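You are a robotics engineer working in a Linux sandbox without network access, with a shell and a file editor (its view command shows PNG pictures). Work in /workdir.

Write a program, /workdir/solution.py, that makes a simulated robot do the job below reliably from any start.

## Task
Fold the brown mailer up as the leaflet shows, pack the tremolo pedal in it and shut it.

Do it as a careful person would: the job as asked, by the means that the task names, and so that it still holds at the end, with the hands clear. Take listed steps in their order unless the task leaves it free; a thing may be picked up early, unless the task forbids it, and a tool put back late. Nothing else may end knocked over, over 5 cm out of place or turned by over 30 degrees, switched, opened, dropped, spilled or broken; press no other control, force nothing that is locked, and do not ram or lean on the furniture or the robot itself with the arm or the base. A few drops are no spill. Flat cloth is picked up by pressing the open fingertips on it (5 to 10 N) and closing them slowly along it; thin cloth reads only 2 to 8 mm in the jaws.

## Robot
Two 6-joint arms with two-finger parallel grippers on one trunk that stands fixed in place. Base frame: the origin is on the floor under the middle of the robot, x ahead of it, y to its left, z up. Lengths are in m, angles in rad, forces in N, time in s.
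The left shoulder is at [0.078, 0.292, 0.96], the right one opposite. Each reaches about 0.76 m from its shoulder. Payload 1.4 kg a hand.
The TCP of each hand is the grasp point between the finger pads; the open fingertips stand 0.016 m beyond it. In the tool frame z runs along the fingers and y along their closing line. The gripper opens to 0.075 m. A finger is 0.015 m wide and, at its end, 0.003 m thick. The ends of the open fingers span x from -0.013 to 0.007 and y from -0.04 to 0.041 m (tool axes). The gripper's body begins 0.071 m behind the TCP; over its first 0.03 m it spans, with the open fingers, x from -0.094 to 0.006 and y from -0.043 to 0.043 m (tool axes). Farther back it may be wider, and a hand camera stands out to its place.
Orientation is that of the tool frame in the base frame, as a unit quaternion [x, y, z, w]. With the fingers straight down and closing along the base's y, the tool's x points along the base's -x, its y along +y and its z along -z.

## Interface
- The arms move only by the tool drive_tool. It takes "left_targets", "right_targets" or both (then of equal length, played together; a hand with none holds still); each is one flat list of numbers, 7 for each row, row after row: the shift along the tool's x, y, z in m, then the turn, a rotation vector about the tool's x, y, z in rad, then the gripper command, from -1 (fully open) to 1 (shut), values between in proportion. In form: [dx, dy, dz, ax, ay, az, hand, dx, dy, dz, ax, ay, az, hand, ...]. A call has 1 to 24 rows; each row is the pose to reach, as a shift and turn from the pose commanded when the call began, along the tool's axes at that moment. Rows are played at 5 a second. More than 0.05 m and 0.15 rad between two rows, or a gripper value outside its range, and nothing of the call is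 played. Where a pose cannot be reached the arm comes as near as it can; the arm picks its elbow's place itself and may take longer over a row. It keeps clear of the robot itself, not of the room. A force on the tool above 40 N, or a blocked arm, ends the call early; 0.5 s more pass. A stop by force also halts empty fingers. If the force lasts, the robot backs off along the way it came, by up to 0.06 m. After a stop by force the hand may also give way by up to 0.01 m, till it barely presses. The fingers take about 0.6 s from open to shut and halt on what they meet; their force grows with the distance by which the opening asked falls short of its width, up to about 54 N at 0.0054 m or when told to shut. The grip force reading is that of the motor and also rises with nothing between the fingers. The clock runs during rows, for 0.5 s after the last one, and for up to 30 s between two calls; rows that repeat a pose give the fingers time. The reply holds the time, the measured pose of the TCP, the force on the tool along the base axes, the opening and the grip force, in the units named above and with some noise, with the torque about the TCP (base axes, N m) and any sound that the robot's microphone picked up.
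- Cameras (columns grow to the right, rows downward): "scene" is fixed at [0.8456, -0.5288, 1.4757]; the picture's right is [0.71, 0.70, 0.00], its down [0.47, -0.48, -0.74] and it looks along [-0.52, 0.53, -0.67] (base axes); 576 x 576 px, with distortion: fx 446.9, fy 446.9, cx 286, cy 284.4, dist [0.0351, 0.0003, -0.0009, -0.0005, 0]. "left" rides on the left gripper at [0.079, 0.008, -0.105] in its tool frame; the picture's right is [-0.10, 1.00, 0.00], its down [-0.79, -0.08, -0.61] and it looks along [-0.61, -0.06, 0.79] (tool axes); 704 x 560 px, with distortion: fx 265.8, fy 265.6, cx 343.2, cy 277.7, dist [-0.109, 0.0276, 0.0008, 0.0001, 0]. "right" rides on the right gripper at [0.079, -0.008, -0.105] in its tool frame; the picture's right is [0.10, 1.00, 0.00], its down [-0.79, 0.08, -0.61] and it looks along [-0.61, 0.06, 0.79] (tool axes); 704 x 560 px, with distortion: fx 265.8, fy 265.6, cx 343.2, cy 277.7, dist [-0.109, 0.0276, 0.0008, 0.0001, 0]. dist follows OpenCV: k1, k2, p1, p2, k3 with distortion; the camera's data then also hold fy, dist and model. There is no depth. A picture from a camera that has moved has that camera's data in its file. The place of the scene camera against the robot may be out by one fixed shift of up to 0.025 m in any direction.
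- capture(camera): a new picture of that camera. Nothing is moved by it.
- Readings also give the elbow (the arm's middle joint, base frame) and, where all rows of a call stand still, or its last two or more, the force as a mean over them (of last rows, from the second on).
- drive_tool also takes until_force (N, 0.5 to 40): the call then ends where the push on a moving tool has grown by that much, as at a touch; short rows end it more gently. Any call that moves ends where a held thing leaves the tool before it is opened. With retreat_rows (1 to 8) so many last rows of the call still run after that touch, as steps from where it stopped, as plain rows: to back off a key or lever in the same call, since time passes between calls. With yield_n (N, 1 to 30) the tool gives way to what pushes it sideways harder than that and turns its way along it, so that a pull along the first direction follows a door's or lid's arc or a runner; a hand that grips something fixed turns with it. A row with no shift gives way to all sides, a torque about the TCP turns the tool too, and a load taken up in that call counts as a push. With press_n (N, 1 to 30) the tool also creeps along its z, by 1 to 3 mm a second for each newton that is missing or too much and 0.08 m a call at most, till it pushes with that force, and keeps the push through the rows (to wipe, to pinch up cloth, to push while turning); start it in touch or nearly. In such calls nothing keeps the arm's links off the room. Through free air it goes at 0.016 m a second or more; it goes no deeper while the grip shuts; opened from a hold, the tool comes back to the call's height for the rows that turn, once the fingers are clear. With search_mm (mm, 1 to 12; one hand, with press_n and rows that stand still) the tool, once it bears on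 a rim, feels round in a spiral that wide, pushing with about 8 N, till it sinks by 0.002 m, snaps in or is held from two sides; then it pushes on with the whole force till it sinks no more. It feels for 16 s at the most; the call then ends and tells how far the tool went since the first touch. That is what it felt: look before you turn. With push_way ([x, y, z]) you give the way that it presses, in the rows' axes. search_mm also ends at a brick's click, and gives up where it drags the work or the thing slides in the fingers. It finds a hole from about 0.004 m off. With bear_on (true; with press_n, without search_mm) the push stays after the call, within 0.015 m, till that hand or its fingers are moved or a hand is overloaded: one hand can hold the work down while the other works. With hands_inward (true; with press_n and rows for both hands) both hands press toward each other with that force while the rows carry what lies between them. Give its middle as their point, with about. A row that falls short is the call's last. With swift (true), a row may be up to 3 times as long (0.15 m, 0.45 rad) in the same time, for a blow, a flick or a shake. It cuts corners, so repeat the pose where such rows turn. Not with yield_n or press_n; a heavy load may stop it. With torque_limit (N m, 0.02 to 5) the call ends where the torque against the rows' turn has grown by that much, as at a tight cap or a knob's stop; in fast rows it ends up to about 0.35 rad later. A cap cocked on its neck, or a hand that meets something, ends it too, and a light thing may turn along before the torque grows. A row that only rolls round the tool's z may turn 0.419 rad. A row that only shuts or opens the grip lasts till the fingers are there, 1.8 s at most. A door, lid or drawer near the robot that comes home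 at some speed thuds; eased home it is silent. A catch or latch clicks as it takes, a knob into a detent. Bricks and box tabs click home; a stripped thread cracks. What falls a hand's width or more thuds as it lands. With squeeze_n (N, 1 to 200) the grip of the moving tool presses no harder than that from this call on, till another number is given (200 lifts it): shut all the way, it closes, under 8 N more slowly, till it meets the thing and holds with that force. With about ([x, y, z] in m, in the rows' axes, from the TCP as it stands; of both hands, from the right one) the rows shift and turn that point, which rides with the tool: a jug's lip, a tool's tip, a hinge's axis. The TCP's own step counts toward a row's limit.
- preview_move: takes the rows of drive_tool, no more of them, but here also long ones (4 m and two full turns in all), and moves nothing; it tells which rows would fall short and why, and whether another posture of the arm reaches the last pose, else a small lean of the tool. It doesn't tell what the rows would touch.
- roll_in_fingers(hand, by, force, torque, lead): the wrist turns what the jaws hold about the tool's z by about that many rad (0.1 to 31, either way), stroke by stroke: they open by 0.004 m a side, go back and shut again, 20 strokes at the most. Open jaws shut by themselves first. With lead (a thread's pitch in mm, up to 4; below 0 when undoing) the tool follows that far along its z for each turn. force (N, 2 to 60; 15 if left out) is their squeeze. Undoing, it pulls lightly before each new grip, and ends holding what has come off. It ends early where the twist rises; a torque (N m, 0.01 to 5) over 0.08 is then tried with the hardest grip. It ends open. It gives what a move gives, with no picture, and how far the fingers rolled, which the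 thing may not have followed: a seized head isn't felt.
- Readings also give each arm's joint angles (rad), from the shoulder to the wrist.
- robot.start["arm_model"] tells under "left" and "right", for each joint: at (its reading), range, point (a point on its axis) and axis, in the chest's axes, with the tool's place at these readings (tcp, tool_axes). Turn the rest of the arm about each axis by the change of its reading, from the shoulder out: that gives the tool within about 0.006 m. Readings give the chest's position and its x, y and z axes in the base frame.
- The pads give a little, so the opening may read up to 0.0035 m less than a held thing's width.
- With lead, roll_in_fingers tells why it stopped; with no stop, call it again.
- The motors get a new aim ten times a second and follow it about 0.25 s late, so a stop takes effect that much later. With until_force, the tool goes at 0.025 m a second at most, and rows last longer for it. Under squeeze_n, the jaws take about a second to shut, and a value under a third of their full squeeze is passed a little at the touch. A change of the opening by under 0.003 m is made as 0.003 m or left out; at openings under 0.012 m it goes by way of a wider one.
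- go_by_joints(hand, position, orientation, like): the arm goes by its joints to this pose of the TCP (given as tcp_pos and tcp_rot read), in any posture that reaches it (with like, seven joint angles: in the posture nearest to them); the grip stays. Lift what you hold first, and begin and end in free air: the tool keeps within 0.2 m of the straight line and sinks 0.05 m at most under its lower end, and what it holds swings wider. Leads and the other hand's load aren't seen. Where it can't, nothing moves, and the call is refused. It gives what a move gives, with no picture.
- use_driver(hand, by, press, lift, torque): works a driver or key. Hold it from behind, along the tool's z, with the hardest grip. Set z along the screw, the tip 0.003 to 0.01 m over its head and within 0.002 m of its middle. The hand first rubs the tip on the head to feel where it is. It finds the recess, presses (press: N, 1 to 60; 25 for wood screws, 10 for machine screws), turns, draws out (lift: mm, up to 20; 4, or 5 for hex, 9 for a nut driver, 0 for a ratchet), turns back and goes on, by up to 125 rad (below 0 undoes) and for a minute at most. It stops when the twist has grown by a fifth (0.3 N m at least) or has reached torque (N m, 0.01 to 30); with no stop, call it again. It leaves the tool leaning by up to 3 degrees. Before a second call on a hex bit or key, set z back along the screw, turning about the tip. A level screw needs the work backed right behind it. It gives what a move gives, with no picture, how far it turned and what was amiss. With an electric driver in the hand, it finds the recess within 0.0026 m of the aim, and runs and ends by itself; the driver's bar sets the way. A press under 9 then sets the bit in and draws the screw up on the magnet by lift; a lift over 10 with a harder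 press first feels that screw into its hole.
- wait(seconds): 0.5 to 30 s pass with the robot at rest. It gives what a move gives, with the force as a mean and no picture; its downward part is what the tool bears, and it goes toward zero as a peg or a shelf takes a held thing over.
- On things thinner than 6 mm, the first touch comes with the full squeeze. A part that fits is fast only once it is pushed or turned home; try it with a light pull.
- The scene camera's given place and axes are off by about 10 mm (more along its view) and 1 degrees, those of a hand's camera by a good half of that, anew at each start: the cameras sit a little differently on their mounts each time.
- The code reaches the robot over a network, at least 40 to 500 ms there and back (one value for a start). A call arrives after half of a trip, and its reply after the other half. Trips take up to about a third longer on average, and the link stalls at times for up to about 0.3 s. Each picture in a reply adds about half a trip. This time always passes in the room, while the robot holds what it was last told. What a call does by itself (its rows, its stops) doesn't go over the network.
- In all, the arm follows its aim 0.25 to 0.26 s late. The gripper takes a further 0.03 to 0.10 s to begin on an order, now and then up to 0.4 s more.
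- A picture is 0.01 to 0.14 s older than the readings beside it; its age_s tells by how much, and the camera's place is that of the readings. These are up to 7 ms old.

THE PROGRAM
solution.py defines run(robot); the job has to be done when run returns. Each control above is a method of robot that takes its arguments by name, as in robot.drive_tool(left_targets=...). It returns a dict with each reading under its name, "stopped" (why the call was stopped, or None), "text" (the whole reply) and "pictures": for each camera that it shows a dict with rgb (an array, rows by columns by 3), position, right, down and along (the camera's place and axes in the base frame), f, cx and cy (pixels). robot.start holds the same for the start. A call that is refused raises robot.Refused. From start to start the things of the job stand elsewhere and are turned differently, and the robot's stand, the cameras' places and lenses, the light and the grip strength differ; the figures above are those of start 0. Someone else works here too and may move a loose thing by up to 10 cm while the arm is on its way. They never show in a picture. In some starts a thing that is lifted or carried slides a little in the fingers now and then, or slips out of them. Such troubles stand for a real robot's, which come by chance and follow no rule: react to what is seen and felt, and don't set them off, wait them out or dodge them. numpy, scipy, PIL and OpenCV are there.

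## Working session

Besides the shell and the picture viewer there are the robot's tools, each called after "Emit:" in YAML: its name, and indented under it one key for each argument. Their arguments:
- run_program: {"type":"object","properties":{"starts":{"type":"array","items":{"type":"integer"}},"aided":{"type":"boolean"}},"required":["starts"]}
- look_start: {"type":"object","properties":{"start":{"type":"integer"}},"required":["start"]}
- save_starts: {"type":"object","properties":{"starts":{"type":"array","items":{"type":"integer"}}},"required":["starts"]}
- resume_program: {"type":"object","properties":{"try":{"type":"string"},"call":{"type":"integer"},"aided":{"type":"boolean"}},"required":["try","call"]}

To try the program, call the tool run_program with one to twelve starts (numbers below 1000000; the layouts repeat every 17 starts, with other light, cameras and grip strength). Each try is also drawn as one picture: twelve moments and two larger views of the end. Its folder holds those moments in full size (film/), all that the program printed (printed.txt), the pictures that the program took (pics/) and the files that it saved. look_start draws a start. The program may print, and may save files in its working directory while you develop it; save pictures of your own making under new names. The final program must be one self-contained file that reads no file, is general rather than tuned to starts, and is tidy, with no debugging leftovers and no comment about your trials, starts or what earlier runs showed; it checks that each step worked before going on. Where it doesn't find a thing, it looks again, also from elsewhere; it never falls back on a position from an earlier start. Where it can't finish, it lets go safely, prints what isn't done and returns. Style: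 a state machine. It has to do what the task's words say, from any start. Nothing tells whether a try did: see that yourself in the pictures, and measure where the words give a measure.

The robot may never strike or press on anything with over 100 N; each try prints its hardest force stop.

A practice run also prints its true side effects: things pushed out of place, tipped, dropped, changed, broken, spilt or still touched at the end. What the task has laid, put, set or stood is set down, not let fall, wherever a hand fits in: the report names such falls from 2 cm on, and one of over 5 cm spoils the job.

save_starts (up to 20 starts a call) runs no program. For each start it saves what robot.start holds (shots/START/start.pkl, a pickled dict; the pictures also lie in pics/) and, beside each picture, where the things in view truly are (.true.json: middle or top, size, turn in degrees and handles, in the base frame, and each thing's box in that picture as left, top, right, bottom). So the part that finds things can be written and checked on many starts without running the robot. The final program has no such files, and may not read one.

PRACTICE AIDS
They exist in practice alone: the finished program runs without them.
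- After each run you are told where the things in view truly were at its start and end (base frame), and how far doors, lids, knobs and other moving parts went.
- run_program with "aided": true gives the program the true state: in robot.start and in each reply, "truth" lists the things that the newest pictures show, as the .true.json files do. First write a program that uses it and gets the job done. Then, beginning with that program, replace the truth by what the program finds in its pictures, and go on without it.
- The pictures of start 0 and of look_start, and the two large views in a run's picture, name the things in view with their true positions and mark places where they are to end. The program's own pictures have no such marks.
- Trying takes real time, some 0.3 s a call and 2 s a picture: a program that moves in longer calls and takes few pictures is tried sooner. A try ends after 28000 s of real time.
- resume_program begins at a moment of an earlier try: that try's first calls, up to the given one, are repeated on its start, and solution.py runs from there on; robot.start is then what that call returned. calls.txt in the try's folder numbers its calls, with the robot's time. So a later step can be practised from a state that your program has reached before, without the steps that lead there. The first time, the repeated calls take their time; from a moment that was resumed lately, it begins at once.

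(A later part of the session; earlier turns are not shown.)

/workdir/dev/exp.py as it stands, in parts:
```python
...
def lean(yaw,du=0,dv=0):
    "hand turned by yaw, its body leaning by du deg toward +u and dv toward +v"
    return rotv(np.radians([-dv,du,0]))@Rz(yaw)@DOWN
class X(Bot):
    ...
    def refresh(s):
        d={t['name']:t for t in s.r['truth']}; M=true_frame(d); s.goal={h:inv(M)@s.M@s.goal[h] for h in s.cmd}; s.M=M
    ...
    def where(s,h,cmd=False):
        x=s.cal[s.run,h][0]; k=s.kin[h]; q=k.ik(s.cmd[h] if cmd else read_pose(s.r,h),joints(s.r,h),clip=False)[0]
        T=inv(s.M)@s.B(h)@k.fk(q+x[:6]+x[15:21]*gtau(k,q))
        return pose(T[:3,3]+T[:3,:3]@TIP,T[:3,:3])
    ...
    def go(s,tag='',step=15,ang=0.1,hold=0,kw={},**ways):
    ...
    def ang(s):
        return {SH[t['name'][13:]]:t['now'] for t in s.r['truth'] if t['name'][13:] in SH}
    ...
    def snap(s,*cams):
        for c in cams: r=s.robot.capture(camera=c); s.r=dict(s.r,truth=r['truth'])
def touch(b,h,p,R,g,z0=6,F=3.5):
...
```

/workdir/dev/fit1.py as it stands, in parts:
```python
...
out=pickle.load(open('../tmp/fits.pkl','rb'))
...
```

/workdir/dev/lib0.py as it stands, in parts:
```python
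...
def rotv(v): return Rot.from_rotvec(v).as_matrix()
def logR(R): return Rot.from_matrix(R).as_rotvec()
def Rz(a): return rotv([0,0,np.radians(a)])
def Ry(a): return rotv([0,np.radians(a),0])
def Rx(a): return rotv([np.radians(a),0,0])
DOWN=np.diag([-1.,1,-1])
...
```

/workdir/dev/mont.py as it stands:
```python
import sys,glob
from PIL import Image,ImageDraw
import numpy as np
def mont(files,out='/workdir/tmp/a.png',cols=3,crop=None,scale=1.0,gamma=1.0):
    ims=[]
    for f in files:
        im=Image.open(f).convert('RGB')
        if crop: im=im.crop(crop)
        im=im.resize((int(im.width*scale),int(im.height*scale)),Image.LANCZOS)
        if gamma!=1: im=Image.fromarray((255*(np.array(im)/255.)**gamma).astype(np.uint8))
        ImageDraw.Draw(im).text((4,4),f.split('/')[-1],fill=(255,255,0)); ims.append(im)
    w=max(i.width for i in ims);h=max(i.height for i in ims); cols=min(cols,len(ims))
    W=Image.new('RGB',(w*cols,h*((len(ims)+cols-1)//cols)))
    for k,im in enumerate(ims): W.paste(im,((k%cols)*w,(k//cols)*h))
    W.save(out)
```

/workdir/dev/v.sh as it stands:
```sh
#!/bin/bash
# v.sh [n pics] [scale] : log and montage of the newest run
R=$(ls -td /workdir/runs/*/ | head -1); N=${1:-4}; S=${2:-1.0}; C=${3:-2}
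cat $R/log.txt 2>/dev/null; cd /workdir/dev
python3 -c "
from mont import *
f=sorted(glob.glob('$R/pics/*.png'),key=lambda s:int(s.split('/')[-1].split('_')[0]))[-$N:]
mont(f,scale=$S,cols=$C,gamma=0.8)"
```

View /workdir/runs/014_start15/pics/000_scene.png

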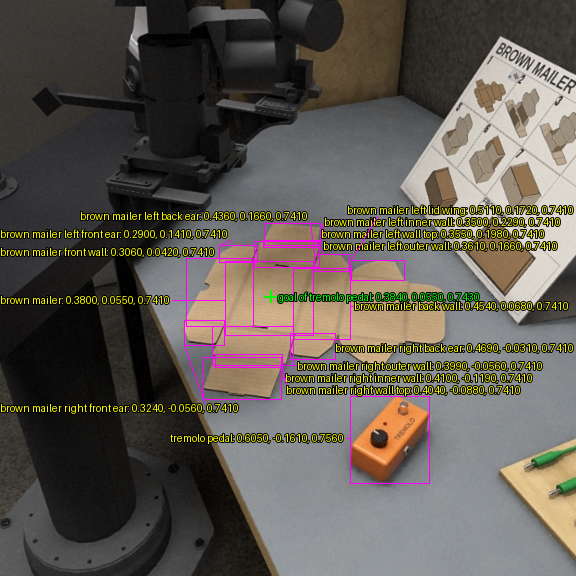

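View /workdir/runs/014_start15/pics/000_left.png

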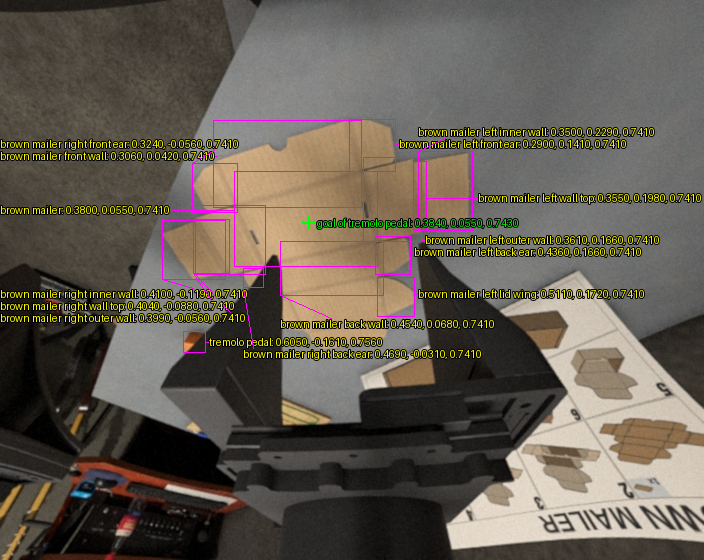

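```bash
cd /workdir; cat dev/fit0.py dev/fit1.py dev/fit2.py dev/model.py dev/util.py; cat shots/15/pics/000_scene.true.json | head -c 5000; cat runs/013_start15/log.txt
```

```text
from util import *
from lib0 import *
from model import *
from scipy.ndimage import map_coordinates
P2,N2=samples(OUT)
keep=~((np.abs(np.abs(P2[:,0])-0.049)<0.003)&(np.abs(P2[:,1])<0.124)&(np.abs(P2[:,1])>0.075))&~((np.abs(P2[:,0]-0.106)<0.006)&(np.abs(P2[:,1])<0.09))
P2,N2=P2[keep],N2[keep]
P3=np.c_[P2,np.full(len(P2),0.0027)]; N3=np.c_[N2,np.zeros(len(P2))]
def chroma(rgb):
    f=cv2.GaussianBlur(rgb.astype(np.float32),(0,0),0.8)
    return (f[...,0]-f[...,2])/(f.sum(2)/3+10), f.mean(2)
def fit(p,Tc,ranges=(30,20,12,8,5,3,3,3)):
    C,L=chroma(p['rgb']); H,W=C.shape
    dark=cv2.dilate((L<45).astype(np.uint8),np.ones((5,5),np.uint8))
    Cs=np.clip(C,0.1,0.45)
    for rg in ranges:
        a=proj(p,Tc,P3); t=proj(p,Tc,P3+np.c_[-N3[:,1],N3[:,0],N3[:,2]]*0.001)-a; o=proj(p,Tc,P3+N3*0.001)-a
        n=np.c_[t[:,1],-t[:,0]]; n/=np.linalg.norm(n,axis=1)[:,None]; n*=np.sign((n*o).sum(1))[:,None]
        s=np.arange(-rg-2,rg+2.01,0.5); q=a[:,None]+s[None,:,None]*n[:,None]
        v=map_coordinates(Cs,[q[...,1],q[...,0]],order=1,mode='nearest'); dk=map_coordinates(dark,[q[...,1],q[...,0]],order=0,cval=1)
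        g=(v[:,:-4]-v[:,4:])*(dk[:,2:-2]==0); sc=g*(1-0.3*(s[2:-2]/rg)**2)
        k=np.clip(sc.argmax(1),1,g.shape[1]-2); i=np.arange(len(k)); gm=g[i,k]
        den=g[i,k-1]-2*gm+g[i,k+1]; d=s[2:-2][k]+np.clip(0.25*(g[i,k-1]-g[i,k+1])/np.where(den<-1e-6,den,-1),-.3,.3)
        zc=((P3-Tc[:3,3])@Tc[:3,:3]); ok=(gm>0.06)&(zc[:,2]>0.03)&(np.linalg.norm(zc[:,:2],axis=1)<1.7*zc[:,2])
        tgt=a+d[:,None]*n
        for it in range(6):
            def res(x):
                T=Tc@pose(x[:3],rotv(x[3:])); return ((proj(p,T,P3[ok])-tgt[ok])*n[ok]).sum(1)
            r=res(np.zeros(6)); J=np.stack([(res(np.eye(6)[j]*1e-5)-r)/1e-5 for j in range(6)],1)
            w=1/(1+(r/(0.25*rg))**2)
            x=-np.linalg.solve(J.T@(J*w[:,None])+np.diag([1e4]*3+[1e2]*3)*rg**2/10,J.T@(w*r)); Tc=Tc@pose(x[:3],rotv(x[3:]))
    return Tc,ok.sum(),np.median(np.abs(r)),ok,r
if __name__=='__main__':
  out={}
  for run in ['004_start6','004_start15','004_start8']:
    st,log=pickle.load(open(f'../runs/{run}/log.pkl','rb'))
    Tm=true_frame({t['name']:t for t in st['truth']})
    ims=[];out[run]=[]
    for h,T,r,p in log:
        Tc0=inv(Tm)@cam_T(p); Tc,n,e,ok,res=fit(p,Tc0)
        mount=inv(read_pose(r,h))@cam_T(p)
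        Tt=Tm@Tc@inv(mount); Tr=read_pose(r,h)
        if run=='004_start15': print(h,n,round(e,2),np.round((Tt[:3,3]-Tr[:3,3])*1000,1),np.round(np.degrees(logR(Tt[:3,:3]@Tr[:3,:3].T)),1),np.round(mount[:3,3]*1000,1))
        out[run].append((h,T,r,Tm@Tc,mount,n,e))
        im=p['rgb'].copy()
        for x,y in proj(p,Tc,P3[ok]): cv2.circle(im,(int(round(x)),int(round(y))),1,(255,0,0),-1)
        ims.append(im)
        if np.linalg.norm(T[:3,3]-Tr[:3,3])>0.006: print([l for l in r['text'].split('\n') if 'short' in l or 'note' in l], [k for k in r if not k.startswith(('left_','right_'))])
    if run=='004_start15': Image.fromarray(np.vstack([np.hstack(ims[i:i+2]) for i in (0,16)])).save('../tmp/a.png')
  pickle.dump(out,open('../tmp/fits.pkl','wb'))
from util import *
from lib0 import *
from scipy.optimize import least_squares
np.set_printoptions(precision=2,suppress=True,linewidth=160)
out=pickle.load(open('../tmp/fits.pkl','rb'))
def gtau(k,q):
    T,P,A=k.fk(q,True); tau=np.zeros(6)
    # point masses
    grip=T[:3,3]+T[:3,:3]@[-0.04,0,-0.11]
    ms=[(1,(P[1]+P[2])/2,1.47),(2,(P[2]+P[3])/2,0.98),(3,(P[3]+P[4])/2,0.47),(4,P[5],0.4),(5,grip,0.7)]
    for j,c,m in ms:
        for i in range(j+1): tau[i]+=np.cross(c-P[i],[0,0,-9.81*m])@A[i]
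    return tau
for run,L in out.items():
    st,log=pickle.load(open(f'../runs/{run}/log.pkl','rb'))
    for h in ('left','right'):
        k=Kin(st['arm_model'][h]); D=[]
        M=inv(read_pose(st,h))@cam_T(st['pictures'][h])
        qp=None
        for (hh,T,r,Tc,mount,n,e),l in zip(L,log):
            if hh!=h: continue
            q,_,_=k.ik(cam_T(l[3])@inv(M),joints(r,h),clip=False)
            qc,_,_=k.ik(T,q,clip=False)
            if e<0.45 and n>80 and np.abs(qc-q).max()<.1: D.append((q,Tc,gtau(k,q),np.sign(q-qp) if qp is not None else np.zeros(6),qc-q))
            qp=q
        for mode in range(5):
            def res(x,pr=True):
                R=[]
                for q,Tc,tau,sg,lag in D:
                    qq=q+x[:6]
                    if mode>=1: qq=qq+x[15:21]*tau
                    if mode in(2,4): qq=qq+x[21:27]*sg
                    if mode>=3: qq=qq+x[27:33]*np.tanh(tau/0.1)
                    T=pose([x[12],x[13],0],rotv([0,0,x[14]]))@k.fk(qq)@M@pose(x[6:9],rotv(x[9:12]))
                    a=T@inv(M);b=Tc@inv(M)
                    R.append(np.r_[(a[:3,3]-b[:3,3])*1000,np.degrees(logR(a[:3,:3]@b[:3,:3].T))*3])
                R=np.array(R)
                if not pr: return R
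                return np.r_[R.ravel(),x[:6]/0.05,x[6:9]/0.004,x[9:12]/0.01,x[12:14]/0.001,x[14]/0.004,x[15:21]/0.01,x[21:33]/0.005]
            s=least_squares(res,np.zeros(33)); R=res(s.x,False)
            print(run,h,mode,len(D),'rms',R.std(0)/[1,1,1,3,3,3], end=' ')
            if mode==0: print('dq',np.degrees(s.x[:6]),'m',s.x[6:9]*1000,np.degrees(s.x[9:12]))
            elif mode==4: print('\n   dq',np.degrees(s.x[:6]),'c',np.degrees(s.x[15:21]),'b',np.degrees(s.x[21:27]),'gb',np.degrees(s.x[27:33]))
            else: print()
from fit0 import *
from scipy.optimize import least_squares
np.set_printoptions(precision=2,suppress=True,linewidth=200)
out=pickle.load(open('../tmp/fits.pkl','rb'))
exec(open('fit1.py').read().split('def gtau')[1].split('for run')[0].join(['def gtau','']))
ALL={}
for run,L in out.items():
    st,log=pickle.load(open(f'../runs/{run}/log.pkl','rb'))
    Tm=true_frame({t['name']:t for t in st['truth']})
    for h in ('left','right'):
        k=Kin(st['arm_model'][h]); D=[]
        M=inv(read_pose(st,h))@cam_T(st['pictures'][h])
        qp=None
        for (hh,T,r,Tc,mount,n,e),l in zip(L,log):
            if hh!=h: continue
            q,_,_=k.ik(cam_T(l[3])@inv(M),joints(r,h),clip=False)
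            qc,_,_=k.ik(T,q,clip=False)
            if np.abs(qc-q).max()<.1: D.append([q,Tc,gtau(k,q),np.sign(q-qp) if qp is not None else np.zeros(6),qc-q,l[3],e,n])
            qp=q
        def model(x,d): return pose([x[12],x[13],0],rotv([0,0,x[14]]))@k.fk(d[0]+x[:6]+x[15:21]*d[2])@M@pose(x[6:9],rotv(x[9:12]))
        def res(x,pr=True):
            R=[]
            for d in D:
                a=model(x,d)@inv(M);b=d[1]@inv(M)
                R.append(np.r_[(a[:3,3]-b[:3,3])*1000,np.degrees(logR(a[:3,:3]@b[:3,:3].T))*3])
            R=np.array(R)
            if not pr: return R
            return np.r_[R.ravel(),x[:6]/0.05,x[6:9]/0.01,x[9:12]/0.01,x[12:14]/0.001,x[14]/0.004,x[15:21]/0.005]
        s=least_squares(res,np.zeros(21),loss='soft_l1')
        for d in D:
            Tc,n,e,ok,_=fit(d[5],inv(Tm)@model(s.x,d),(12,8,5,3,3,3)); d[1]=Tm@Tc; d[6]=e; d[7]=n
        s=least_squares(res,s.x,loss='soft_l1'); R=res(s.x,False)
        print(run,h,'rms',R.std(0)/[1,1,1,3,3,3],'dq',np.degrees(s.x[:6]),'m',s.x[6:9]*1000,np.degrees(s.x[9:12]),'c',np.degrees(s.x[15:]))
        ALL[run,h]=(s.x,M,D)
        if R.std(0).max()>1.3:
            for d,r in zip(D,R): print('   ',r/[1,1,1,3,3,3],d[7],round(d[6],2),d[0],d[2][3:],d[3])
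pickle.dump(ALL,open('../tmp/cal.pkl','wb'))
import numpy as np
HALF=np.array([(246,0),(246,48),(244.6,55.5),(240.4,62),(234.2,66),(227,67.5),(194,67.5),(194,72.5),(187.2,72.5),(169.2,121.3),(145,121.3),(130,112),(117.6,100),(110,87),(107,72.5),(104.5,72.5),(104.5,80),(102,80),(101.3,98),(86.3,123),(53,123),(50,120),(50,80),(47.7,80),(47.7,141.8),(43.5,141.8),(41,204.7),(9,204.7),(9,207),(-9,207),(-9,204.7),(-41,204.7),(-43.5,141.8),(-47.7,141.8),(-47.7,80),(-50,80),(-50,120),(-53,123),(-86.3,123),(-101.3,98),(-102,80),(-104.5,80),(-104.5,10.5),(-100.5,9.7),(-97.1,7.4),(-94.8,4),(-94,0)])/1000
OUT=np.vstack([HALF,HALF[-2:0:-1]*[1,-1]])
def samples(poly,step=0.004):
    P=[];N=[]
    for a,b in zip(poly,np.roll(poly,-1,0)):
        L=np.linalg.norm(b-a)
        if L<0.004: continue
        n=max(1,int(L/step)); t=(np.arange(n)+.5)/n
        P.append(a+t[:,None]*(b-a)); d=(b-a)/L; N.append(np.tile([d[1],-d[0]],(n,1)))
    return np.vstack(P),np.vstack(N)
import json,pickle,numpy as np,cv2
from PIL import Image
def load_pic(path):
    p=json.load(open(path[:-4]+'.json'))
    for k in ['position','right','down','along','dist']: p[k]=np.array(p[k],float)
    p['rgb']=np.array(Image.open(path).convert('RGB'))
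    return p
def load_start(i):
    s=pickle.load(open(f'/workdir/shots/{i}/start.pkl','rb'))
    d={}
    for c in ['scene','left','right']:
        for t in json.load(open(f'/workdir/shots/{i}/pics/000_{c}.true.json'))['things']: d[t['name']]=t
    return s,d
def true_frame(d):
    m=d['brown mailer']; a=np.radians(m['yaw']+90)
    P=[];Q=[]
    T=np.eye(4); T[:3,:3]=[[np.cos(a),-np.sin(a),0],[np.sin(a),np.cos(a),0],[0,0,1]]; T[:3,3]=m['centre']; T[2,3]=0.74
    return T
def cam_T(p):
    R=np.stack([p['right'],p['down'],p['along']],1); u,_,vt=np.linalg.svd(R); T=np.eye(4); T[:3,:3]=u@vt; T[:3,3]=p['position']; return T
def proj(p,Tc,X):
    c=(np.asarray(X)-Tc[:3,3])@Tc[:3,:3]
    x=c[...,0]/c[...,2];y=c[...,1]/c[...,2];r2=x*x+y*y
    k1,k2,p1,p2,k3=p['dist']; g=1+r2*(k1+r2*(k2+r2*k3))
    return np.stack([p['f']*(x*g+2*p1*x*y+p2*(r2+2*x*x))+p['cx'],p['fy']*(y*g+p1*(r2+2*y*y)+2*p2*x*y)+p['cy']],-1)
def rectify(p,Tc,res=0.0003,z=0.003):
    # Tc: camera in mailer frame
    u=np.arange(0.26,-0.12,-res); v=np.arange(0.22,-0.22,-res)
    U,V=np.meshgrid(u,v,indexing='ij')
    px=proj(p,Tc,np.stack([U,V,U*0+z],-1)).astype(np.float32)
    return cv2.remap(p['rgb'],px[...,0],px[...,1],cv2.INTER_CUBIC)
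{"time_s": 0.0, "things": [{"name": "brown mailer", "centre": [0.38, 0.055, 0.741], "size": [0.166, 0.093, 0.003], "yaw": -80.0, "tilt": 0, "foot_top_z": [0.74, 0.743], "box": [225, 261, 313, 335]}, {"name": "tremolo pedal", "centre": [0.605, -0.161, 0.756], "size": [0.094, 0.044, 0.033], "yaw": 73.0, "tilt": 0, "foot_top_z": [0.74, 0.773], "box": [350, 396, 429, 483]}, {"name": "brown mailer inside", "top": [0.384, 0.055, 0.743], "size": [0.122, 0.066], "yaw": -80.0}, {"name": "brown mailer left front ear", "centre": [0.29, 0.141, 0.741], "handles": [[0.291, 0.156, 0.741]], "moves": "turns", "axis": [0.99, 0.17, 0.0], "pivot": [0.291, 0.121, 0.741], "now": -0.0, "shut_open": [90.0, 0.0], "box": [219, 245, 257, 262]}, {"name": "brown mailer left outer wall", "centre": [0.361, 0.166, 0.741], "moves": "turns", "axis": [0.99, 0.17, 0.0], "pivot": [0.366, 0.137, 0.741], "now": -0.0, "shut_open": [90.0, 0.0], "box": [254, 241, 319, 267]}, {"name": "brown mailer front wall", "centre": [0.306, 0.042, 0.741], "moves": "turns", "axis": [-0.17, 0.99, 0.0], "pivot": [0.334, 0.047, 0.741], "now": 0.0, "shut_open": [90.0, 0.0], "box": [186, 258, 253, 326]}, {"name": "brown mailer right front ear", "centre": [0.324, -0.056, 0.741], "handles": [[0.33, -0.07, 0.741]], "moves": "turns", "axis": [-0.99, -0.17, 0.0], "pivot": [0.318, -0.037, 0.741], "now": -0.0, "shut_open": [90.0, 0.0], "box": [184, 320, 224, 345]}, {"name": "brown mailer left wall top", "centre": [0.355, 0.198, 0.741], "moves": "turns", "axis": [0.99, 0.17, 0.0], "pivot": [0.356, 0.194, 0.741], "now": -0.0, "shut_open": [90.0, 0.0], "box": [263, 240, 317, 247]}, {"name": "brown mailer right inner wall", "centre": [0.41, -0.119, 0.741], "handles": [[0.413, -0.14, 0.741]], "moves": "turns", "axis": [-0.99, -0.17, 0.0], "pivot":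 [0.405, -0.091, 0.741], "now": -0.0, "shut_open": [90.0, 0.0], "box": [203, 357, 281, 399]}, {"name": "brown mailer right wall top", "centre": [0.404, -0.088, 0.741], "moves": "turns", "axis": [-0.99, -0.17, 0.0], "pivot": [0.404, -0.085, 0.741], "now": -0.0, "shut_open": [90.0, 0.0], "box": [215, 354, 282, 367]}, {"name": "brown mailer right outer wall", "centre": [0.399, -0.056, 0.741], "moves": "turns", "axis": [-0.99, -0.17, 0.0], "pivot": [0.394, -0.027, 0.741], "now": -0.0, "shut_open": [90.0, 0.0], "box": [212, 326, 293, 365]}, {"name": "brown mailer left inner wall", "centre": [0.35, 0.229, 0.741], "handles": [[0.346, 0.249, 0.741]], "moves": "turns", "axis": [0.99, 0.17, 0.0], "pivot": [0.355, 0.201, 0.741], "now": -0.0, "shut_open": [90.0, 0.0], "box": [264, 223, 320, 245]}, {"name": "brown mailer left back ear", "centre": [0.436, 0.166, 0.741], "handles": [[0.429, 0.179, 0.741]], "moves": "turns", "axis": [0.99, 0.17, 0.0], "pivot": [0.441, 0.146, 0.741], "now": 0.0, "shut_open": [90.0, 0.0], "box": [314, 254, 349, 271]}, {"name": "brown mailer back wall", "centre": [0.454, 0.068, 0.741], "moves": "turns", "axis": [0.17, -0.99, 0.0], "pivot": [0.425, 0.063, 0.741], "now": -0.0, "shut_open": [90.0, 0.0], "box": [293, 268, 350, 339]}, {"name": "brown mailer right back ear", "centre": [0.469, -0.031, 0.741], "handles": [[0.468, -0.046, 0.741]], "moves": "turns", "axis": [-0.99, -0.17, 0.0], "pivot": [0.468, -0.011, 0.741], "now": 0.0, "shut_open": [90.0, 0.0], "box": [290, 333, 335, 359]}, {"name": "brown mailer left lid wing", "centre": [0.511, 0.172, 0.741], "handles": [[0.516, 0.193, 0.741]], "moves": "turns", "axis": [0.99, 0.17, 0.0], "pivot": [0.513, 0.151, 0.741], "now": 0.0, "shut_open": [90.0, 0.0], "box": [351, 260, 404, 280]}]}l box(0 0 0 y0 t0) L[28.4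, 42.1, 0.1] F[1, 1, 18] w0 R[-20.6, -150.1, 78.3] F[0, -1, 0] w60 
app box(0 0 0 y0 t0) R[-109.4, -40.2, 50.1] F[0, 0, 0] w60 
pre box(0 0 0 y0 t0) R[-108.2, -38.5, 6.3] F[0, -1, 0] w60 
t box(0 0 0 y0 t0) R[-108.8, -38.7, 3.8] F[0, 0, 0] w60 
t box(0 0 0 y0 t0) R[-109.0, -38.5, 1.9] F[0, -1, 1] w60 
t box(0 0 0 y0 t0) R[-108.6, -38.7, -0.2] F[-1, -1, 1] w60 
t box(0 0 0 y0 t0) R[-108.6, -39.3, -0.7] F[-2, 1, 6] w60 
t box(0 0 0 y0 t0) R[-108.6, -39.8, -1.0] F[-3, 0, 10] w60 
-0.671016100496665
in box(0 0 0 y0 t0) R[-103.2, -40.3, -0.1] F[-4, 0, 3] w60 
in box(0 0 0 y0 t0) R[-101.1, -40.7, 0.6] F[-6, -1, 0] w60 
up3 box(0 0 0 y0 t0) R[-100.7, -40.6, 2.3] F[-5, -1, -2] w60 
up6 box(1 0 0 y0 t0) R[-100.4, -40.6, 4.7] F[-4, -1, -2] w60 F3
up10 box(1 0 0 y0 t0) R[-85.5, -36.1, 12.9] F[0, 0, -1] w60 
up20 box(1 0 0 y0 t0) R[-81.5, -33.9, 22.5] F[0, 0, -1] w60 
up30 box(1 0 0 y0 t0) R[-78.9, -35.0, 30.7] F[0, -1, -1] w60 
up40 box(1 0 0 y0 t0) R[-81.8, -37.4, 34.7] F[-1, -1, 0] w60 
up50 box(1 -1 0 y0 t0) R[-77.6, -36.9, 38.8] F[0, -1, 0] w60 
up60 box(1 -1 0 y0 t0) R[-70.5, -38.5, 40.3] F[-1, -1, 0] w60 
rel box(1 -1 0 y0 t0) R[-92.1, -39.1, 37.7] F[1, 1, -1] w60 
up75 box(1 -1 0 y0 t0) R[-56.3, -37.4, 44.8] F[-1, 0, 0] w60 
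rel box(1 -1 0 y0 t0) R[-93.0, -39.0, 38.4] F[1, 0, 0] w60 
up90 box(1 -1 0 y0 t0) R[-40.8, -37.8, 46.0] F[-1, -2, -1] w60 
rel box(1 -1 0 y0 t0) R[-92.3, -39.1, 39.0] F[1, 1, 0] w60 
up105 box(1 -1 0 y0 t0) R[-26.5, -38.4, 45.0] F[0, -1, 0] w60 
rel box(1 -1 0 y0 t0) R[-93.7, -39.1, 37.7] F[1, 2, 0] w60 
up120 box(1 -1 0 y0 t0) R[-12.2, -38.5, 39.5] F[0, 0, 0] w60 
rel box(1 -1 0 y0 t0) R[-92.9, -39.7, 38.0] F[0, 1, 0] w60 
wait box(1 -1 0 y0 t0) 
wait box(1 -1 0 y0 t0) 
```

```bash
cd /workdir; cat > solution.py <<'E'
import sys; sys.path.insert(0,'/workdir/dev')
from exp import *
def run(robot):
    b=X(robot); b.refresh(); out=open('res.txt','w')
    b.go('l',left=[([0,20,20],lean(0,0,25),1),([30,40,20],),([30,40,3],),([30,40,3],None,None,[0,0,-24])],right=[([-20,-150,80],lean(45,0,-20),-0.6)])
    for lam,N,side in ((2,6,0),(2,12,0),(8,12,0),(20,12,0),(8,8,-8),(8,8,8),(35,8,0)):
        b.refresh()
        R=rotv([0,np.radians(-lam),0])@lean(90,0,side); w=60; g=1-2*w/75
        sg=np.sign(R[0,1]); o=R@np.array([0,-sg*w/2,0]); b.at['right']=np.array([0,-sg*w/2000,0])
        H=np.array([-46.4,-40,1.4]); L=58
        p=np.array([-109,-40,0])-o
        b.go('app',right=[(p+[0,0,40],R,g,[0,0,0])])
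        z=touch(b,'right',p,R,g); dz=z-p[2]+0.5
        def P(th,N,Fz=0):
            t=np.radians(th); d=np.array([-np.cos(t),0,np.sin(t)])
            return (H+L*d-o+[0,0,dz-1.4],None,None,-N*d+[0,0,Fz])
        def st():
            q=(b.where('right')@np.r_[b.at['right'],1])[:3]*1000; F=b.M[:3,:3].T@b.r['right_wrist_force']
            return ' | u%.1f z%.1f F%.0f,%.0f a%.1f'%(q[0],q[2]-dz,F[0],F[2],b.ang().get('F',-99))
        s='lam %d N %d side %d dz %.1f'%(lam,N,side,dz)
        b.go('in',right=[P(0,2,-2)],step=4,hold=1); s+=st()
        b.go('in',right=[P(0,N,-2)],step=4,hold=1); s+=st()
        for th in (1,3,6,10,16):
            b.go('up%d'%th,right=[P(th,N,1.5)],step=4); s+=st()
            if th>3 and b.ang().get('F',0)<1: break
        b.go('rel',right=[(p+[0,0,25],None,None,[0,0,0])],hold=1); s+=st()
        print(s,file=out); out.flush()
E
```

```text
(no output)
```

Emit:
resume_program:
  try: "008_start15"
  call: 4
  aided: true

```text
start 15: the program ran to its end; ended at 126 s after 104 calls; force stops 0; side effects: pedal box is still touched; picture: runs/015_start15/film.png
truly, at the start (base frame, m): brown mailer middle [0.38, 0.055, 0.741], turned -80.0 degrees; tremolo pedal middle [0.605, -0.161, 0.756], turned 73.0 degrees; brown mailer inside top [0.384, 0.055, 0.743], turned -80.0 degrees; brown mailer left front ear middle [0.29, 0.141, 0.741], turned to -0.0 degrees (shut 90.0, open 0.0); brown mailer left outer wall middle [0.361, 0.166, 0.741], turned to -0.0 degrees (shut 90.0, open 0.0); brown mailer front wall middle [0.306, 0.042, 0.741], turned to 0.0 degrees (shut 90.0, open 0.0); brown mailer right front ear middle [0.324, -0.056, 0.741], turned to -0.0 degrees (shut 90.0, open 0.0); brown mailer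 left wall top middle [0.355, 0.198, 0.741], turned to -0.0 degrees (shut 90.0, open 0.0); brown mailer right inner wall middle [0.41, -0.119, 0.741], turned to -0.0 degrees (shut 90.0, open 0.0); brown mailer right wall top middle [0.404, -0.088, 0.741], turned to -0.0 degrees (shut 90.0, open 0.0); brown mailer right outer wall middle [0.399, -0.056, 0.741], turned to -0.0 degrees (shut 90.0, open 0.0); brown mailer left inner wall middle [0.35, 0.229, 0.741], turned to -0.0 degrees (shut 90.0, open 0.0); brown mailer left back ear middle [0.436, 0.166, 0.741], turned to 0.0 degrees (shut 90.0, open 0.0); brown mailer back wall middle [0.454, 0.068, 0.741], turned to -0.0 degrees (shut 90.0, open 0.0); brown mailer right back ear middle [0.469, -0.031, 0.741], turned to 0.0 degrees (shut 90.0, open 0.0); brown mailer left lid wing middle [0.511, 0.172, 0.741], turned to 0.0 degrees (shut 90.0, open 0.0)
truly, at the end (base frame, m): brown mailer middle [0.399, 0.053, 0.741], turned -68.0 degrees; tremolo pedal middle [0.605, -0.161, 0.756], turned 73.0 degrees; brown mailer inside top [0.403, 0.054, 0.743], turned -68.0 degrees; brown mailer back wall middle [0.469, 0.081, 0.742], turned to 0.2 degrees (shut 90.0, open 0.0); brown mailer front wall middle [0.329, 0.025, 0.742], turned to -0.0 degrees (shut 90.0, open 0.0); brown mailer left back ear middle [0.431, 0.173, 0.742], turned to 0.1 degrees (shut 90.0, open 0.0); brown mailer left outer wall middle [0.357, 0.157, 0.742], turned to 0.2 degrees (shut 90.0, open 0.0); brown mailer right front ear middle [0.367, -0.067, 0.742], turned to 0.0 degrees (shut 90.0, open 0.0); brown mailer left wall top middle [0.345, 0.187, 0.742], turned to -0.0 degrees (shut 90.0, open 0.0); brown mailer left front ear middle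 [0.293, 0.118, 0.742], turned to 0.0 degrees (shut 90.0, open 0.0); brown mailer left lid wing middle [0.503, 0.194, 0.742], turned to -0.0 degrees (shut 90.0, open 0.0); brown mailer lid middle [0.538, 0.108, 0.742], turned to -0.2 degrees (shut 90.0, open 0.0); brown mailer right outer wall middle [0.44, -0.052, 0.742], turned to 0.9 degrees (shut 90.0, open 0.0); brown mailer left inner wall middle [0.334, 0.217, 0.742], turned to -0.0 degrees (shut 90.0, open 0.0); brown mailer right wall top middle [0.452, -0.082, 0.743], turned to -0.2 degrees (shut 90.0, open 0.0); brown mailer right back ear middle [0.504, -0.013, 0.742], turned to 0.0 degrees (shut 90.0, open 0.0)
truly, parts that move: brown mailer left front ear turns from 90 (shut) to 0 (open) degrees: -0 at the start, -0 to -0 on the way, 0 at the end; brown mailer left outer wall turns from 90 (shut) to 0 (open) degrees: -0 at the start, -0 to 0.3 on the way, 0.2 at the end; brown mailer front wall turns from 90 (shut) to 0 (open) degrees: 0 at the start, 0 to 6.7 on the way, -0 at the end; brown mailer right front ear turns from 90 (shut) to 0 (open) degrees: -0 at the start, -0 to -0 on the way, 0 at the end; brown mailer left wall top turns from 90 (shut) to 0 (open) degrees: -0 at the start, -0 to -0 on the way, -0 at the end; brown mailer right inner wall turns from 90 (shut) to 0 (open) degrees: -0 at the start, -0 to -0 on the way, -0 at the end; brown mailer right wall top turns from 90 (shut) to 0 (open) degrees: -0 at the start, -0.2 to -0 on the way, -0.2 at the end; brown mailer right outer wall turns from 90 (shut) to 0 (open) degrees: -0 at the start, -0 to 0.9 on the way, 0.9 at the end
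```

```bash
cd /workdir; R=$(ls -td runs/*/ | head -1); cat $R/res.txt; tail -3 $R/log.txt
```

```text
lam 2 N 6 side 0 dz -1.1 | u-103.1 z-0.3 F-5,2 a0.2 | u-101.3 z0.1 F-6,1 a0.2 | u-100.8 z0.9 F-5,-1 a0.2 | u-100.6 z1.0 F-5,-0 a0.2 | u-100.6 z4.0 F-4,-1 a3.2 | u-100.3 z7.5 F-4,-2 a6.5 | u-83.0 z13.4 F0,-1 a-0.0 | u-107.5 z24.0 F2,-0 a-0.0
lam 2 N 12 side 0 dz -2.1 | u-103.0 z0.6 F-2,4 a-0.0 | u-95.3 z1.5 F-8,4 a-0.0 | u-94.8 z2.0 F-8,-1 a-0.0 | u-94.5 z2.2 F-9,-1 a0.3 | u-94.3 z4.6 F-8,-1 a2.6 | u-93.2 z8.4 F-9,-2 a6.1 | u-55.8 z17.4 F1,0 a0.2 | u-106.8 z24.6 F-0,0 a0.2
lam 8 N 12 side 0 dz -2.2 | u-104.8 z0.6 F-2,3 a0.2 | u-96.0 z1.9 F-9,-0 a0.4 | u-94.7 z2.9 F-9,0 a0.6 | u-94.2 z3.2 F-8,-2 a0.7 | u-94.2 z5.8 F-9,-2 a3.3 | u-92.7 z9.7 F-7,-2 a6.6 | u-58.9 z18.9 F0,-1 a0.1 | u-106.6 z25.0 F0,-1 a0.1
lam 20 N 12 side 0 dz -1.1 | u-107.5 z-0.3 F-7,10 a0.1 | u-64.8 z12.1 F0,0 a-0.0 | u-57.7 z16.6 F0,-2 a-0.0 | u-56.2 z19.2 F0,-2 a-0.0 | u-56.2 z21.6 F1,-1 a-0.0 | u-107.7 z22.9 F0,-0 a-0.0
lam 8 N 8 side -8 dz -1.2 | u-105.7 z0.4 F-3,4 a-0.0 | u-100.0 z0.9 F-9,2 a-0.0 | u-99.3 z1.8 F-7,-1 a0.2 | u-99.5 z2.4 F-5,-2 a0.7 | u-99.0 z5.0 F-7,-2 a3.2 | u-98.5 z8.6 F-5,-3 a6.7 | u-72.8 z18.4 F-1,0 a-0.0 | u-106.7 z23.8 F0,-0 a-0.0
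lam 8 N 8 side 8 dz -0.9 | u-105.8 z0.1 F-4,3 a-0.0 | u-100.7 z0.7 F-8,3 a-0.0 | u-100.2 z1.3 F-5,-0 a-0.0 | u-100.0 z2.6 F-5,-2 a1.0 | u-99.8 z4.2 F-6,-2 a2.4 | u-99.8 z7.4 F-5,-1 a5.5 | u-74.7 z15.6 F-0,-0 a0.2 | u-107.4 z22.3 F-0,0 a0.2
lam 35 N 8 side 0 dz -0.3 | u-107.4 z0.1 F-7,10 a0.2 | u-100.6 z1.4 F-7,3 a-0.0 | u-100.0 z2.4 F-8,0 a0.0 | u-85.3 z12.4 F1,-1 a-0.0 | u-79.5 z17.8 F1,0 a-0.0 | u-107.8 z22.8 F0,0 a-0.0
up3 box(18 -5 0 y12 t0) R[-85.3, -34.0, 12.1] F[1, 1, -1] w60 
up6 box(18 -5 0 y12 t0) R[-79.5, -32.0, 17.6] F[1, 2, 0] w60 
rel box(18 -5 0 y12 t0) R[-107.8, -39.9, 22.5] F[0, 0, 0] w60 
```

```bash
cd /workdir; cat > solution.py <<'E'
import sys; sys.path.insert(0,'/workdir/dev')
from exp import *
def run(robot):
    b=X(robot); b.refresh(); out=open('res.txt','w')
    b.go('l',left=[([0,20,20],lean(0,0,25),1),([0,0,20],),([0,0,3],),([0,0,3],None,None,[0,0,-18])],right=[([-20,-200,80],lean(0,0,-10),-0.6)])
    for lam,N in ((5,4),):
        b.refresh()
        R=lean(0,0,-lam); w=60; g=1-2*w/75
        sg=np.sign(R[1,1]); o=R@np.array([0,-sg*w/2,0]); b.at['right']=np.array([0,-sg*w/2000,0])
        H=np.array([-25,-83.3,1.4]); L=121.4
        p=np.array([-25,-210,0])-o
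        b.go('app',right=[(p+[0,0,40],R,g,[0,0,0])])
        z=touch(b,'right',p,R,g); dz=z-p[2]+0.5
        def P(th,N,Fz=0,s=0):
            t=np.radians(th); d=np.array([0,-np.cos(t),np.sin(t)])
            return (H+(L-s)*d-o+[0,0,dz-1.4],None,None,-N*d+[0,0,Fz])
        b.go('in',right=[P(0,2,-2)],step=4,hold=1)
        b.go('in',right=[P(0,N,-2)],step=4,hold=1)
        for th in (1,3,5,7,9,12,15,18,22,26):
            b.go('up%d'%th,right=[P(th,N,1)],step=4)
            if th in (5,12): b.snap('right')
            if th>3 and b.ang().get('ro',0)<1: break
        b.go('rel',right=[(p+[0,-10,45],None,None,[0,0,0])],hold=1)
E
```

```text
(no output)
```

Emit:
resume_program:
  try: "008_start15"
  call: 4
  aided: true

```text
start 15: the program ran to its end; ended at 33 s after 24 calls; force stops 0; side effects: pedal box is still touched; picture: runs/016_start15/film.png
truly, at the start (base frame, m): brown mailer middle [0.38, 0.055, 0.741], turned -80.0 degrees; tremolo pedal middle [0.605, -0.161, 0.756], turned 73.0 degrees; brown mailer inside top [0.384, 0.055, 0.743], turned -80.0 degrees; brown mailer left front ear middle [0.29, 0.141, 0.741], turned to -0.0 degrees (shut 90.0, open 0.0); brown mailer left outer wall middle [0.361, 0.166, 0.741], turned to -0.0 degrees (shut 90.0, open 0.0); brown mailer front wall middle [0.306, 0.042, 0.741], turned to 0.0 degrees (shut 90.0, open 0.0); brown mailer right front ear middle [0.324, -0.056, 0.741], turned to -0.0 degrees (shut 90.0, open 0.0); brown mailer left wall top middle [0.355, 0.198, 0.741], turned to -0.0 degrees (shut 90.0, open 0.0); brown mailer right inner wall middle [0.41, -0.119, 0.741], turned to -0.0 degrees (shut 90.0, open 0.0); brown mailer right wall top middle [0.404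, -0.088, 0.741], turned to -0.0 degrees (shut 90.0, open 0.0); brown mailer right outer wall middle [0.399, -0.056, 0.741], turned to -0.0 degrees (shut 90.0, open 0.0); brown mailer left inner wall middle [0.35, 0.229, 0.741], turned to -0.0 degrees (shut 90.0, open 0.0); brown mailer left back ear middle [0.436, 0.166, 0.741], turned to 0.0 degrees (shut 90.0, open 0.0); brown mailer back wall middle [0.454, 0.068, 0.741], turned to -0.0 degrees (shut 90.0, open 0.0); brown mailer right back ear middle [0.469, -0.031, 0.741], turned to 0.0 degrees (shut 90.0, open 0.0); brown mailer left lid wing middle [0.511, 0.172, 0.741], turned to 0.0 degrees (shut 90.0, open 0.0)
truly, at the end (base frame, m): brown mailer middle [0.38, 0.055, 0.741], turned -80.0 degrees; tremolo pedal middle [0.605, -0.161, 0.756], turned 73.0 degrees; brown mailer inside top [0.384, 0.055, 0.743], turned -80.0 degrees; brown mailer right inner wall middle [0.41, -0.119, 0.742], turned to -0.6 degrees (shut 90.0, open 0.0); brown mailer back wall middle [0.454, 0.068, 0.741], turned to 0.0 degrees (shut 90.0, open 0.0); brown mailer front wall middle [0.306, 0.042, 0.742], turned to 0.0 degrees (shut 90.0, open 0.0); brown mailer right wall top middle [0.404, -0.088, 0.742], turned to -0.5 degrees (shut 90.0, open 0.0); brown mailer right outer wall middle [0.399, -0.056, 0.742], turned to 0.7 degrees (shut 90.0, open 0.0); brown mailer left outer wall middle [0.361, 0.166, 0.741], turned to 0.0 degrees (shut 90.0, open 0.0); brown mailer left back ear middle [0.436, 0.166, 0.742], turned to 0.0 degrees (shut 90.0, open 0.0); brown mailer left front ear middle [0.29, 0.141, 0.742], turned to 0.0 degrees (shut 90.0, open 0.0); brown mailer right front ear middle [0.324, -0.056, 0.742], turned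 to 0.0 degrees (shut 90.0, open 0.0); brown mailer right back ear middle [0.469, -0.031, 0.742], turned to 0.0 degrees (shut 90.0, open 0.0); brown mailer left wall top middle [0.355, 0.198, 0.742], turned to -0.0 degrees (shut 90.0, open 0.0); brown mailer lid middle [0.527, 0.08, 0.742], turned to -0.0 degrees (shut 90.0, open 0.0); brown mailer left inner wall middle [0.35, 0.229, 0.742], turned to -0.0 degrees (shut 90.0, open 0.0)
truly, parts that move: brown mailer left front ear turns from 90 (shut) to 0 (open) degrees: -0 at the start, -0 to -0 on the way, 0 at the end; brown mailer left outer wall turns from 90 (shut) to 0 (open) degrees: -0 at the start, -0 to -0 on the way, 0 at the end; brown mailer front wall turns from 90 (shut) to 0 (open) degrees: 0 at the start, 0 to 0 on the way, 0 at the end; brown mailer right front ear turns from 90 (shut) to 0 (open) degrees: -0 at the start, -0 to -0 on the way, 0 at the end; brown mailer left wall top turns from 90 (shut) to 0 (open) degrees: -0 at the start, -0 to -0 on the way, -0 at the end; brown mailer right inner wall turns from 90 (shut) to 0 (open) degrees: -0 at the start, -0.6 to 8.7 on the way, -0.6 at the end; brown mailer right wall top turns from 90 (shut) to 0 (open) degrees: -0 at the start, -0.5 to 9.4 on the way, -0.5 at the end; brown mailer right outer wall turns from 90 (shut) to 0 (open) degrees: -0 at the start, -0 to 11.3 on the way, 0.7 at the end
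```

```bash
cd /workdir; dev/v.sh 2 1.0 2
```

```text
l box(0 0 0 y0 t0) L[-2.2, 2.9, -0.1] F[0, 2, 21] w0 R[-19.1, -199.2, 78.2] F[1, -1, 0] w60 
app box(0 0 0 y0 t0) R[-25.2, -207.7, 41.1] F[0, 0, 0] w60 
pre box(0 0 0 y0 t0) R[-25.2, -207.9, 6.8] F[0, 0, 0] w60 
t box(0 0 0 y0 t0) R[-25.4, -208.1, 3.7] F[-1, 1, 0] w60 
t box(0 0 0 y0 t0) R[-24.5, -207.3, 2.1] F[-1, 0, 0] w60 
t box(0 0 0 y0 t0) R[-24.7, -207.6, 0.1] F[1, 0, 0] w60 
t box(0 0 0 y0 t0) R[-24.9, -207.8, -1.4] F[0, 0, -1] w60 
t box(0 0 0 y0 t0) R[-25.2, -208.5, -2.8] F[-1, 0, 5] w60 
t box(0 0 0 y0 t0) R[-25.4, -208.0, -3.0] F[-1, 0, 7] w60 
in box(0 0 0 y0 t0) R[-25.5, -204.4, -2.4] F[3, -2, 4] w60 
in box(0 0 0 y0 t0) R[-25.5, -201.0, -2.6] F[-1, -3, 2] w60 
up1 box(0 0 0 y0 t0) R[-25.1, -200.6, -1.5] F[-1, -3, -1] w60 
up3 box(0 0 0 y0 t0) R[-25.2, -200.7, 1.7] F[-1, -3, 0] w60 ro2
up5 box(0 0 0 y0 t0) R[-24.9, -200.4, 5.5] F[1, -3, 0] w60 ro2 rt1
up7 box(0 0 0 y0 t0) R[-25.1, -199.8, 9.9] F[0, -4, -1] w60 ri2 ro3 rt2
up9 box(0 0 0 y0 t0) R[-25.2, -199.3, 14.1] F[1, -3, -1] w60 ri3 ro4 rt4
up12 box(0 0 0 y0 t0) R[-24.9, -198.3, 20.6] F[-1, -3, -2] w60 ri4 ro6 rt5
up15 box(0 0 0 y0 t0) R[-24.9, -197.4, 25.9] F[0, -3, -1] w60 ri6 ro8 rt6
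up18 box(0 0 0 y0 t0) R[-25.0, -195.1, 32.1] F[0, -3, -1] w60 ri8 ro8 rt8
up22 box(0 0 0 y0 t0) R[-24.9, -192.6, 40.0] F[-1, -2, 0] w60 ri9 ro11 rt9
up26 box(0 0 0 y0 t0) R[-23.9, -181.9, 47.8] F[0, 0, -1] w60 
rel box(0 0 0 y0 t0) R[-24.8, -218.1, 42.9] F[1, 1, 0] w60 
```

View /workdir/tmp/a.png

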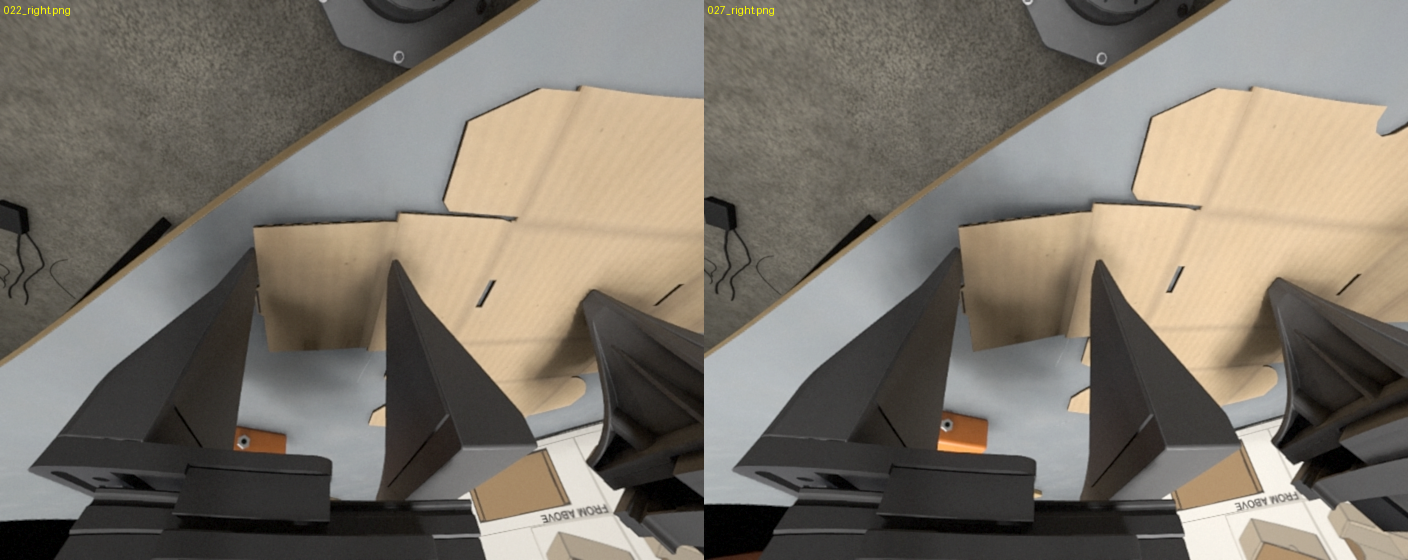

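```bash
cd /workdir; cat >> dev/exp.py <<'E'
def about(b,h,pt,R,F=None,g=None,n=1):
    "waypoint that puts the tool point b.at[h] at pt"
    return (np.array(pt,float)-R@b.at[h]*1000,R,g)+((F,) if F is not None else ())
def turn(b,h,pt,R1,F=None,step=6):
    R0=b.goal[h][:3,:3]; p0=b.goal[h][:3,3]*1000+R0@b.at[h]*1000; w=logR(R1@R0.T); n=max(1,int(np.degrees(np.linalg.norm(w))/step+.99))
    return [about(b,h,p0+(np.array(pt)-p0)*k/n,rotv(w*k/n)@R0,F) for k in range(1,n+1)]
E
cat > solution.py <<'E'
import sys; sys.path.insert(0,'/workdir/dev')
from exp import *
def run(robot):
    b=X(robot); b.refresh(); h='right'
    b.go('l',left=[([0,20,20],lean(0,0,35),1),([0,-30,20],),([0,-30,3],),([0,-30,3],None,None,[0,0,-18])],right=[([-20,-200,80],lean(0,0,-10),-0.6)])
    b.refresh()
    O=lambda yaw,lam,beta: Rz(yaw)@Rx(lam)@Ry(-beta)@DOWN
    w=60; g=1-2*w/75; b.at[h]=np.array([-0.006,-w/2000,0])
    R=O(12,6,-2); p=np.array([-20,-210,0])-R@b.at[h]*1000
    b.go('app',right=[(p+[0,0,40],R,g,[0,0,0])])
    z=touch(b,h,p,R,g); dz=z-p[2]+0.5
    E=np.array([-20,-204.7,dz]); N=3.5
    b.go('in',right=[about(b,h,E,R,[0,2,-2])],step=4,hold=1)
    b.go('in',right=[about(b,h,E,R,[0,N,-2])],step=4,hold=1)
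    E=E+[0,1,14]
    b.go('up',right=[about(b,h,E,R,[0,N,0.5])],step=4)
    b.go('spin',right=turn(b,h,E,O(12,15,30)))
    b.snap('right')
    b.go('lean',right=turn(b,h,E,O(0,30,30)))
    b.go('lean',right=turn(b,h,E,O(-5,48,30)))
    b.snap('right')
    b.go('in',right=turn(b,h,E+[0,10,0],O(-5,48,30),[0,1,0]),step=4)
    b.go('in',right=turn(b,h,E+[0,20,0],O(-5,48,30),[0,1,0]),step=4)
    b.snap('right','scene')
E
```

```text
(no output)
```

Emit:
resume_program:
  try: "008_start15"
  call: 4
  aided: true

```text
start 15: the program ran to its end; ended at 31 s after 21 calls; force stops 0; side effects: pedal box is still touched; pedal box right inner is still touched; picture: runs/017_start15/film.png
truly, at the start (base frame, m): brown mailer middle [0.38, 0.055, 0.741], turned -80.0 degrees; tremolo pedal middle [0.605, -0.161, 0.756], turned 73.0 degrees; brown mailer inside top [0.384, 0.055, 0.743], turned -80.0 degrees; brown mailer left front ear middle [0.29, 0.141, 0.741], turned to -0.0 degrees (shut 90.0, open 0.0); brown mailer left outer wall middle [0.361, 0.166, 0.741], turned to -0.0 degrees (shut 90.0, open 0.0); brown mailer front wall middle [0.306, 0.042, 0.741], turned to 0.0 degrees (shut 90.0, open 0.0); brown mailer right front ear middle [0.324, -0.056, 0.741], turned to -0.0 degrees (shut 90.0, open 0.0); brown mailer left wall top middle [0.355, 0.198, 0.741], turned to -0.0 degrees (shut 90.0, open 0.0); brown mailer right inner wall middle [0.41, -0.119, 0.741], turned to -0.0 degrees (shut 90.0, open 0.0); brown mailer right wall top middle [0.404, -0.088, 0.741], turned to -0.0 degrees (shut 90.0, open 0.0); brown mailer right outer wall middle [0.399, -0.056, 0.741], turned to -0.0 degrees (shut 90.0, open 0.0); brown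 mailer left inner wall middle [0.35, 0.229, 0.741], turned to -0.0 degrees (shut 90.0, open 0.0); brown mailer left back ear middle [0.436, 0.166, 0.741], turned to 0.0 degrees (shut 90.0, open 0.0); brown mailer back wall middle [0.454, 0.068, 0.741], turned to -0.0 degrees (shut 90.0, open 0.0); brown mailer right back ear middle [0.469, -0.031, 0.741], turned to 0.0 degrees (shut 90.0, open 0.0); brown mailer left lid wing middle [0.511, 0.172, 0.741], turned to 0.0 degrees (shut 90.0, open 0.0)
truly, at the end (base frame, m): brown mailer middle [0.38, 0.055, 0.741], turned -80.0 degrees; tremolo pedal middle [0.605, -0.161, 0.756], turned 73.0 degrees; brown mailer inside top [0.384, 0.055, 0.743], turned -80.0 degrees; brown mailer right inner wall middle [0.409, -0.117, 0.761], turned to 4.3 degrees (shut 90.0, open 0.0); brown mailer right wall top middle [0.404, -0.087, 0.751], turned to 4.9 degrees (shut 90.0, open 0.0); brown mailer right outer wall middle [0.399, -0.056, 0.746], turned to 8.9 degrees (shut 90.0, open 0.0); brown mailer back wall middle [0.454, 0.068, 0.741], turned to 0.0 degrees (shut 90.0, open 0.0); brown mailer front wall middle [0.306, 0.042, 0.741], turned to 0.0 degrees (shut 90.0, open 0.0); brown mailer right front ear middle [0.324, -0.056, 0.742], turned to 0.0 degrees (shut 90.0, open 0.0); brown mailer right back ear middle [0.469, -0.031, 0.741], turned to 0.0 degrees (shut 90.0, open 0.0); brown mailer left outer wall middle [0.361, 0.166, 0.741], turned to 0.0 degrees (shut 90.0, open 0.0); brown mailer left back ear middle [0.436, 0.166, 0.742], turned to 0.0 degrees (shut 90.0, open 0.0); brown mailer left front ear middle [0.29, 0.141, 0.742], turned to 0.0 degrees (shut 90.0, open 0.0); brown mailer lid middle [0.527,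 0.08, 0.742], turned to -0.0 degrees (shut 90.0, open 0.0); brown mailer left wall top middle [0.355, 0.197, 0.742], turned to -0.0 degrees (shut 90.0, open 0.0); brown mailer right lid wing middle [0.542, -0.012, 0.742], turned to 0.0 degrees (shut 90.0, open 0.0)
truly, parts that move: brown mailer left front ear turns from 90 (shut) to 0 (open) degrees: -0 at the start, -0 to -0 on the way, 0 at the end; brown mailer left outer wall turns from 90 (shut) to 0 (open) degrees: -0 at the start, -0 to -0 on the way, 0 at the end; brown mailer front wall turns from 90 (shut) to 0 (open) degrees: 0 at the start, 0 to 0 on the way, 0 at the end; brown mailer right front ear turns from 90 (shut) to 0 (open) degrees: -0 at the start, -0 to -0 on the way, 0 at the end; brown mailer left wall top turns from 90 (shut) to 0 (open) degrees: -0 at the start, -0 to -0 on the way, -0 at the end; brown mailer right inner wall turns from 90 (shut) to 0 (open) degrees: -0 at the start, -0 to 4.3 on the way, 4.3 at the end; brown mailer right wall top turns from 90 (shut) to 0 (open) degrees: -0 at the start, -0 to 4.9 on the way, 4.9 at the end; brown mailer right outer wall turns from 90 (shut) to 0 (open) degrees: -0 at the start, -0 to 8.9 on the way, 8.9 at the end
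```

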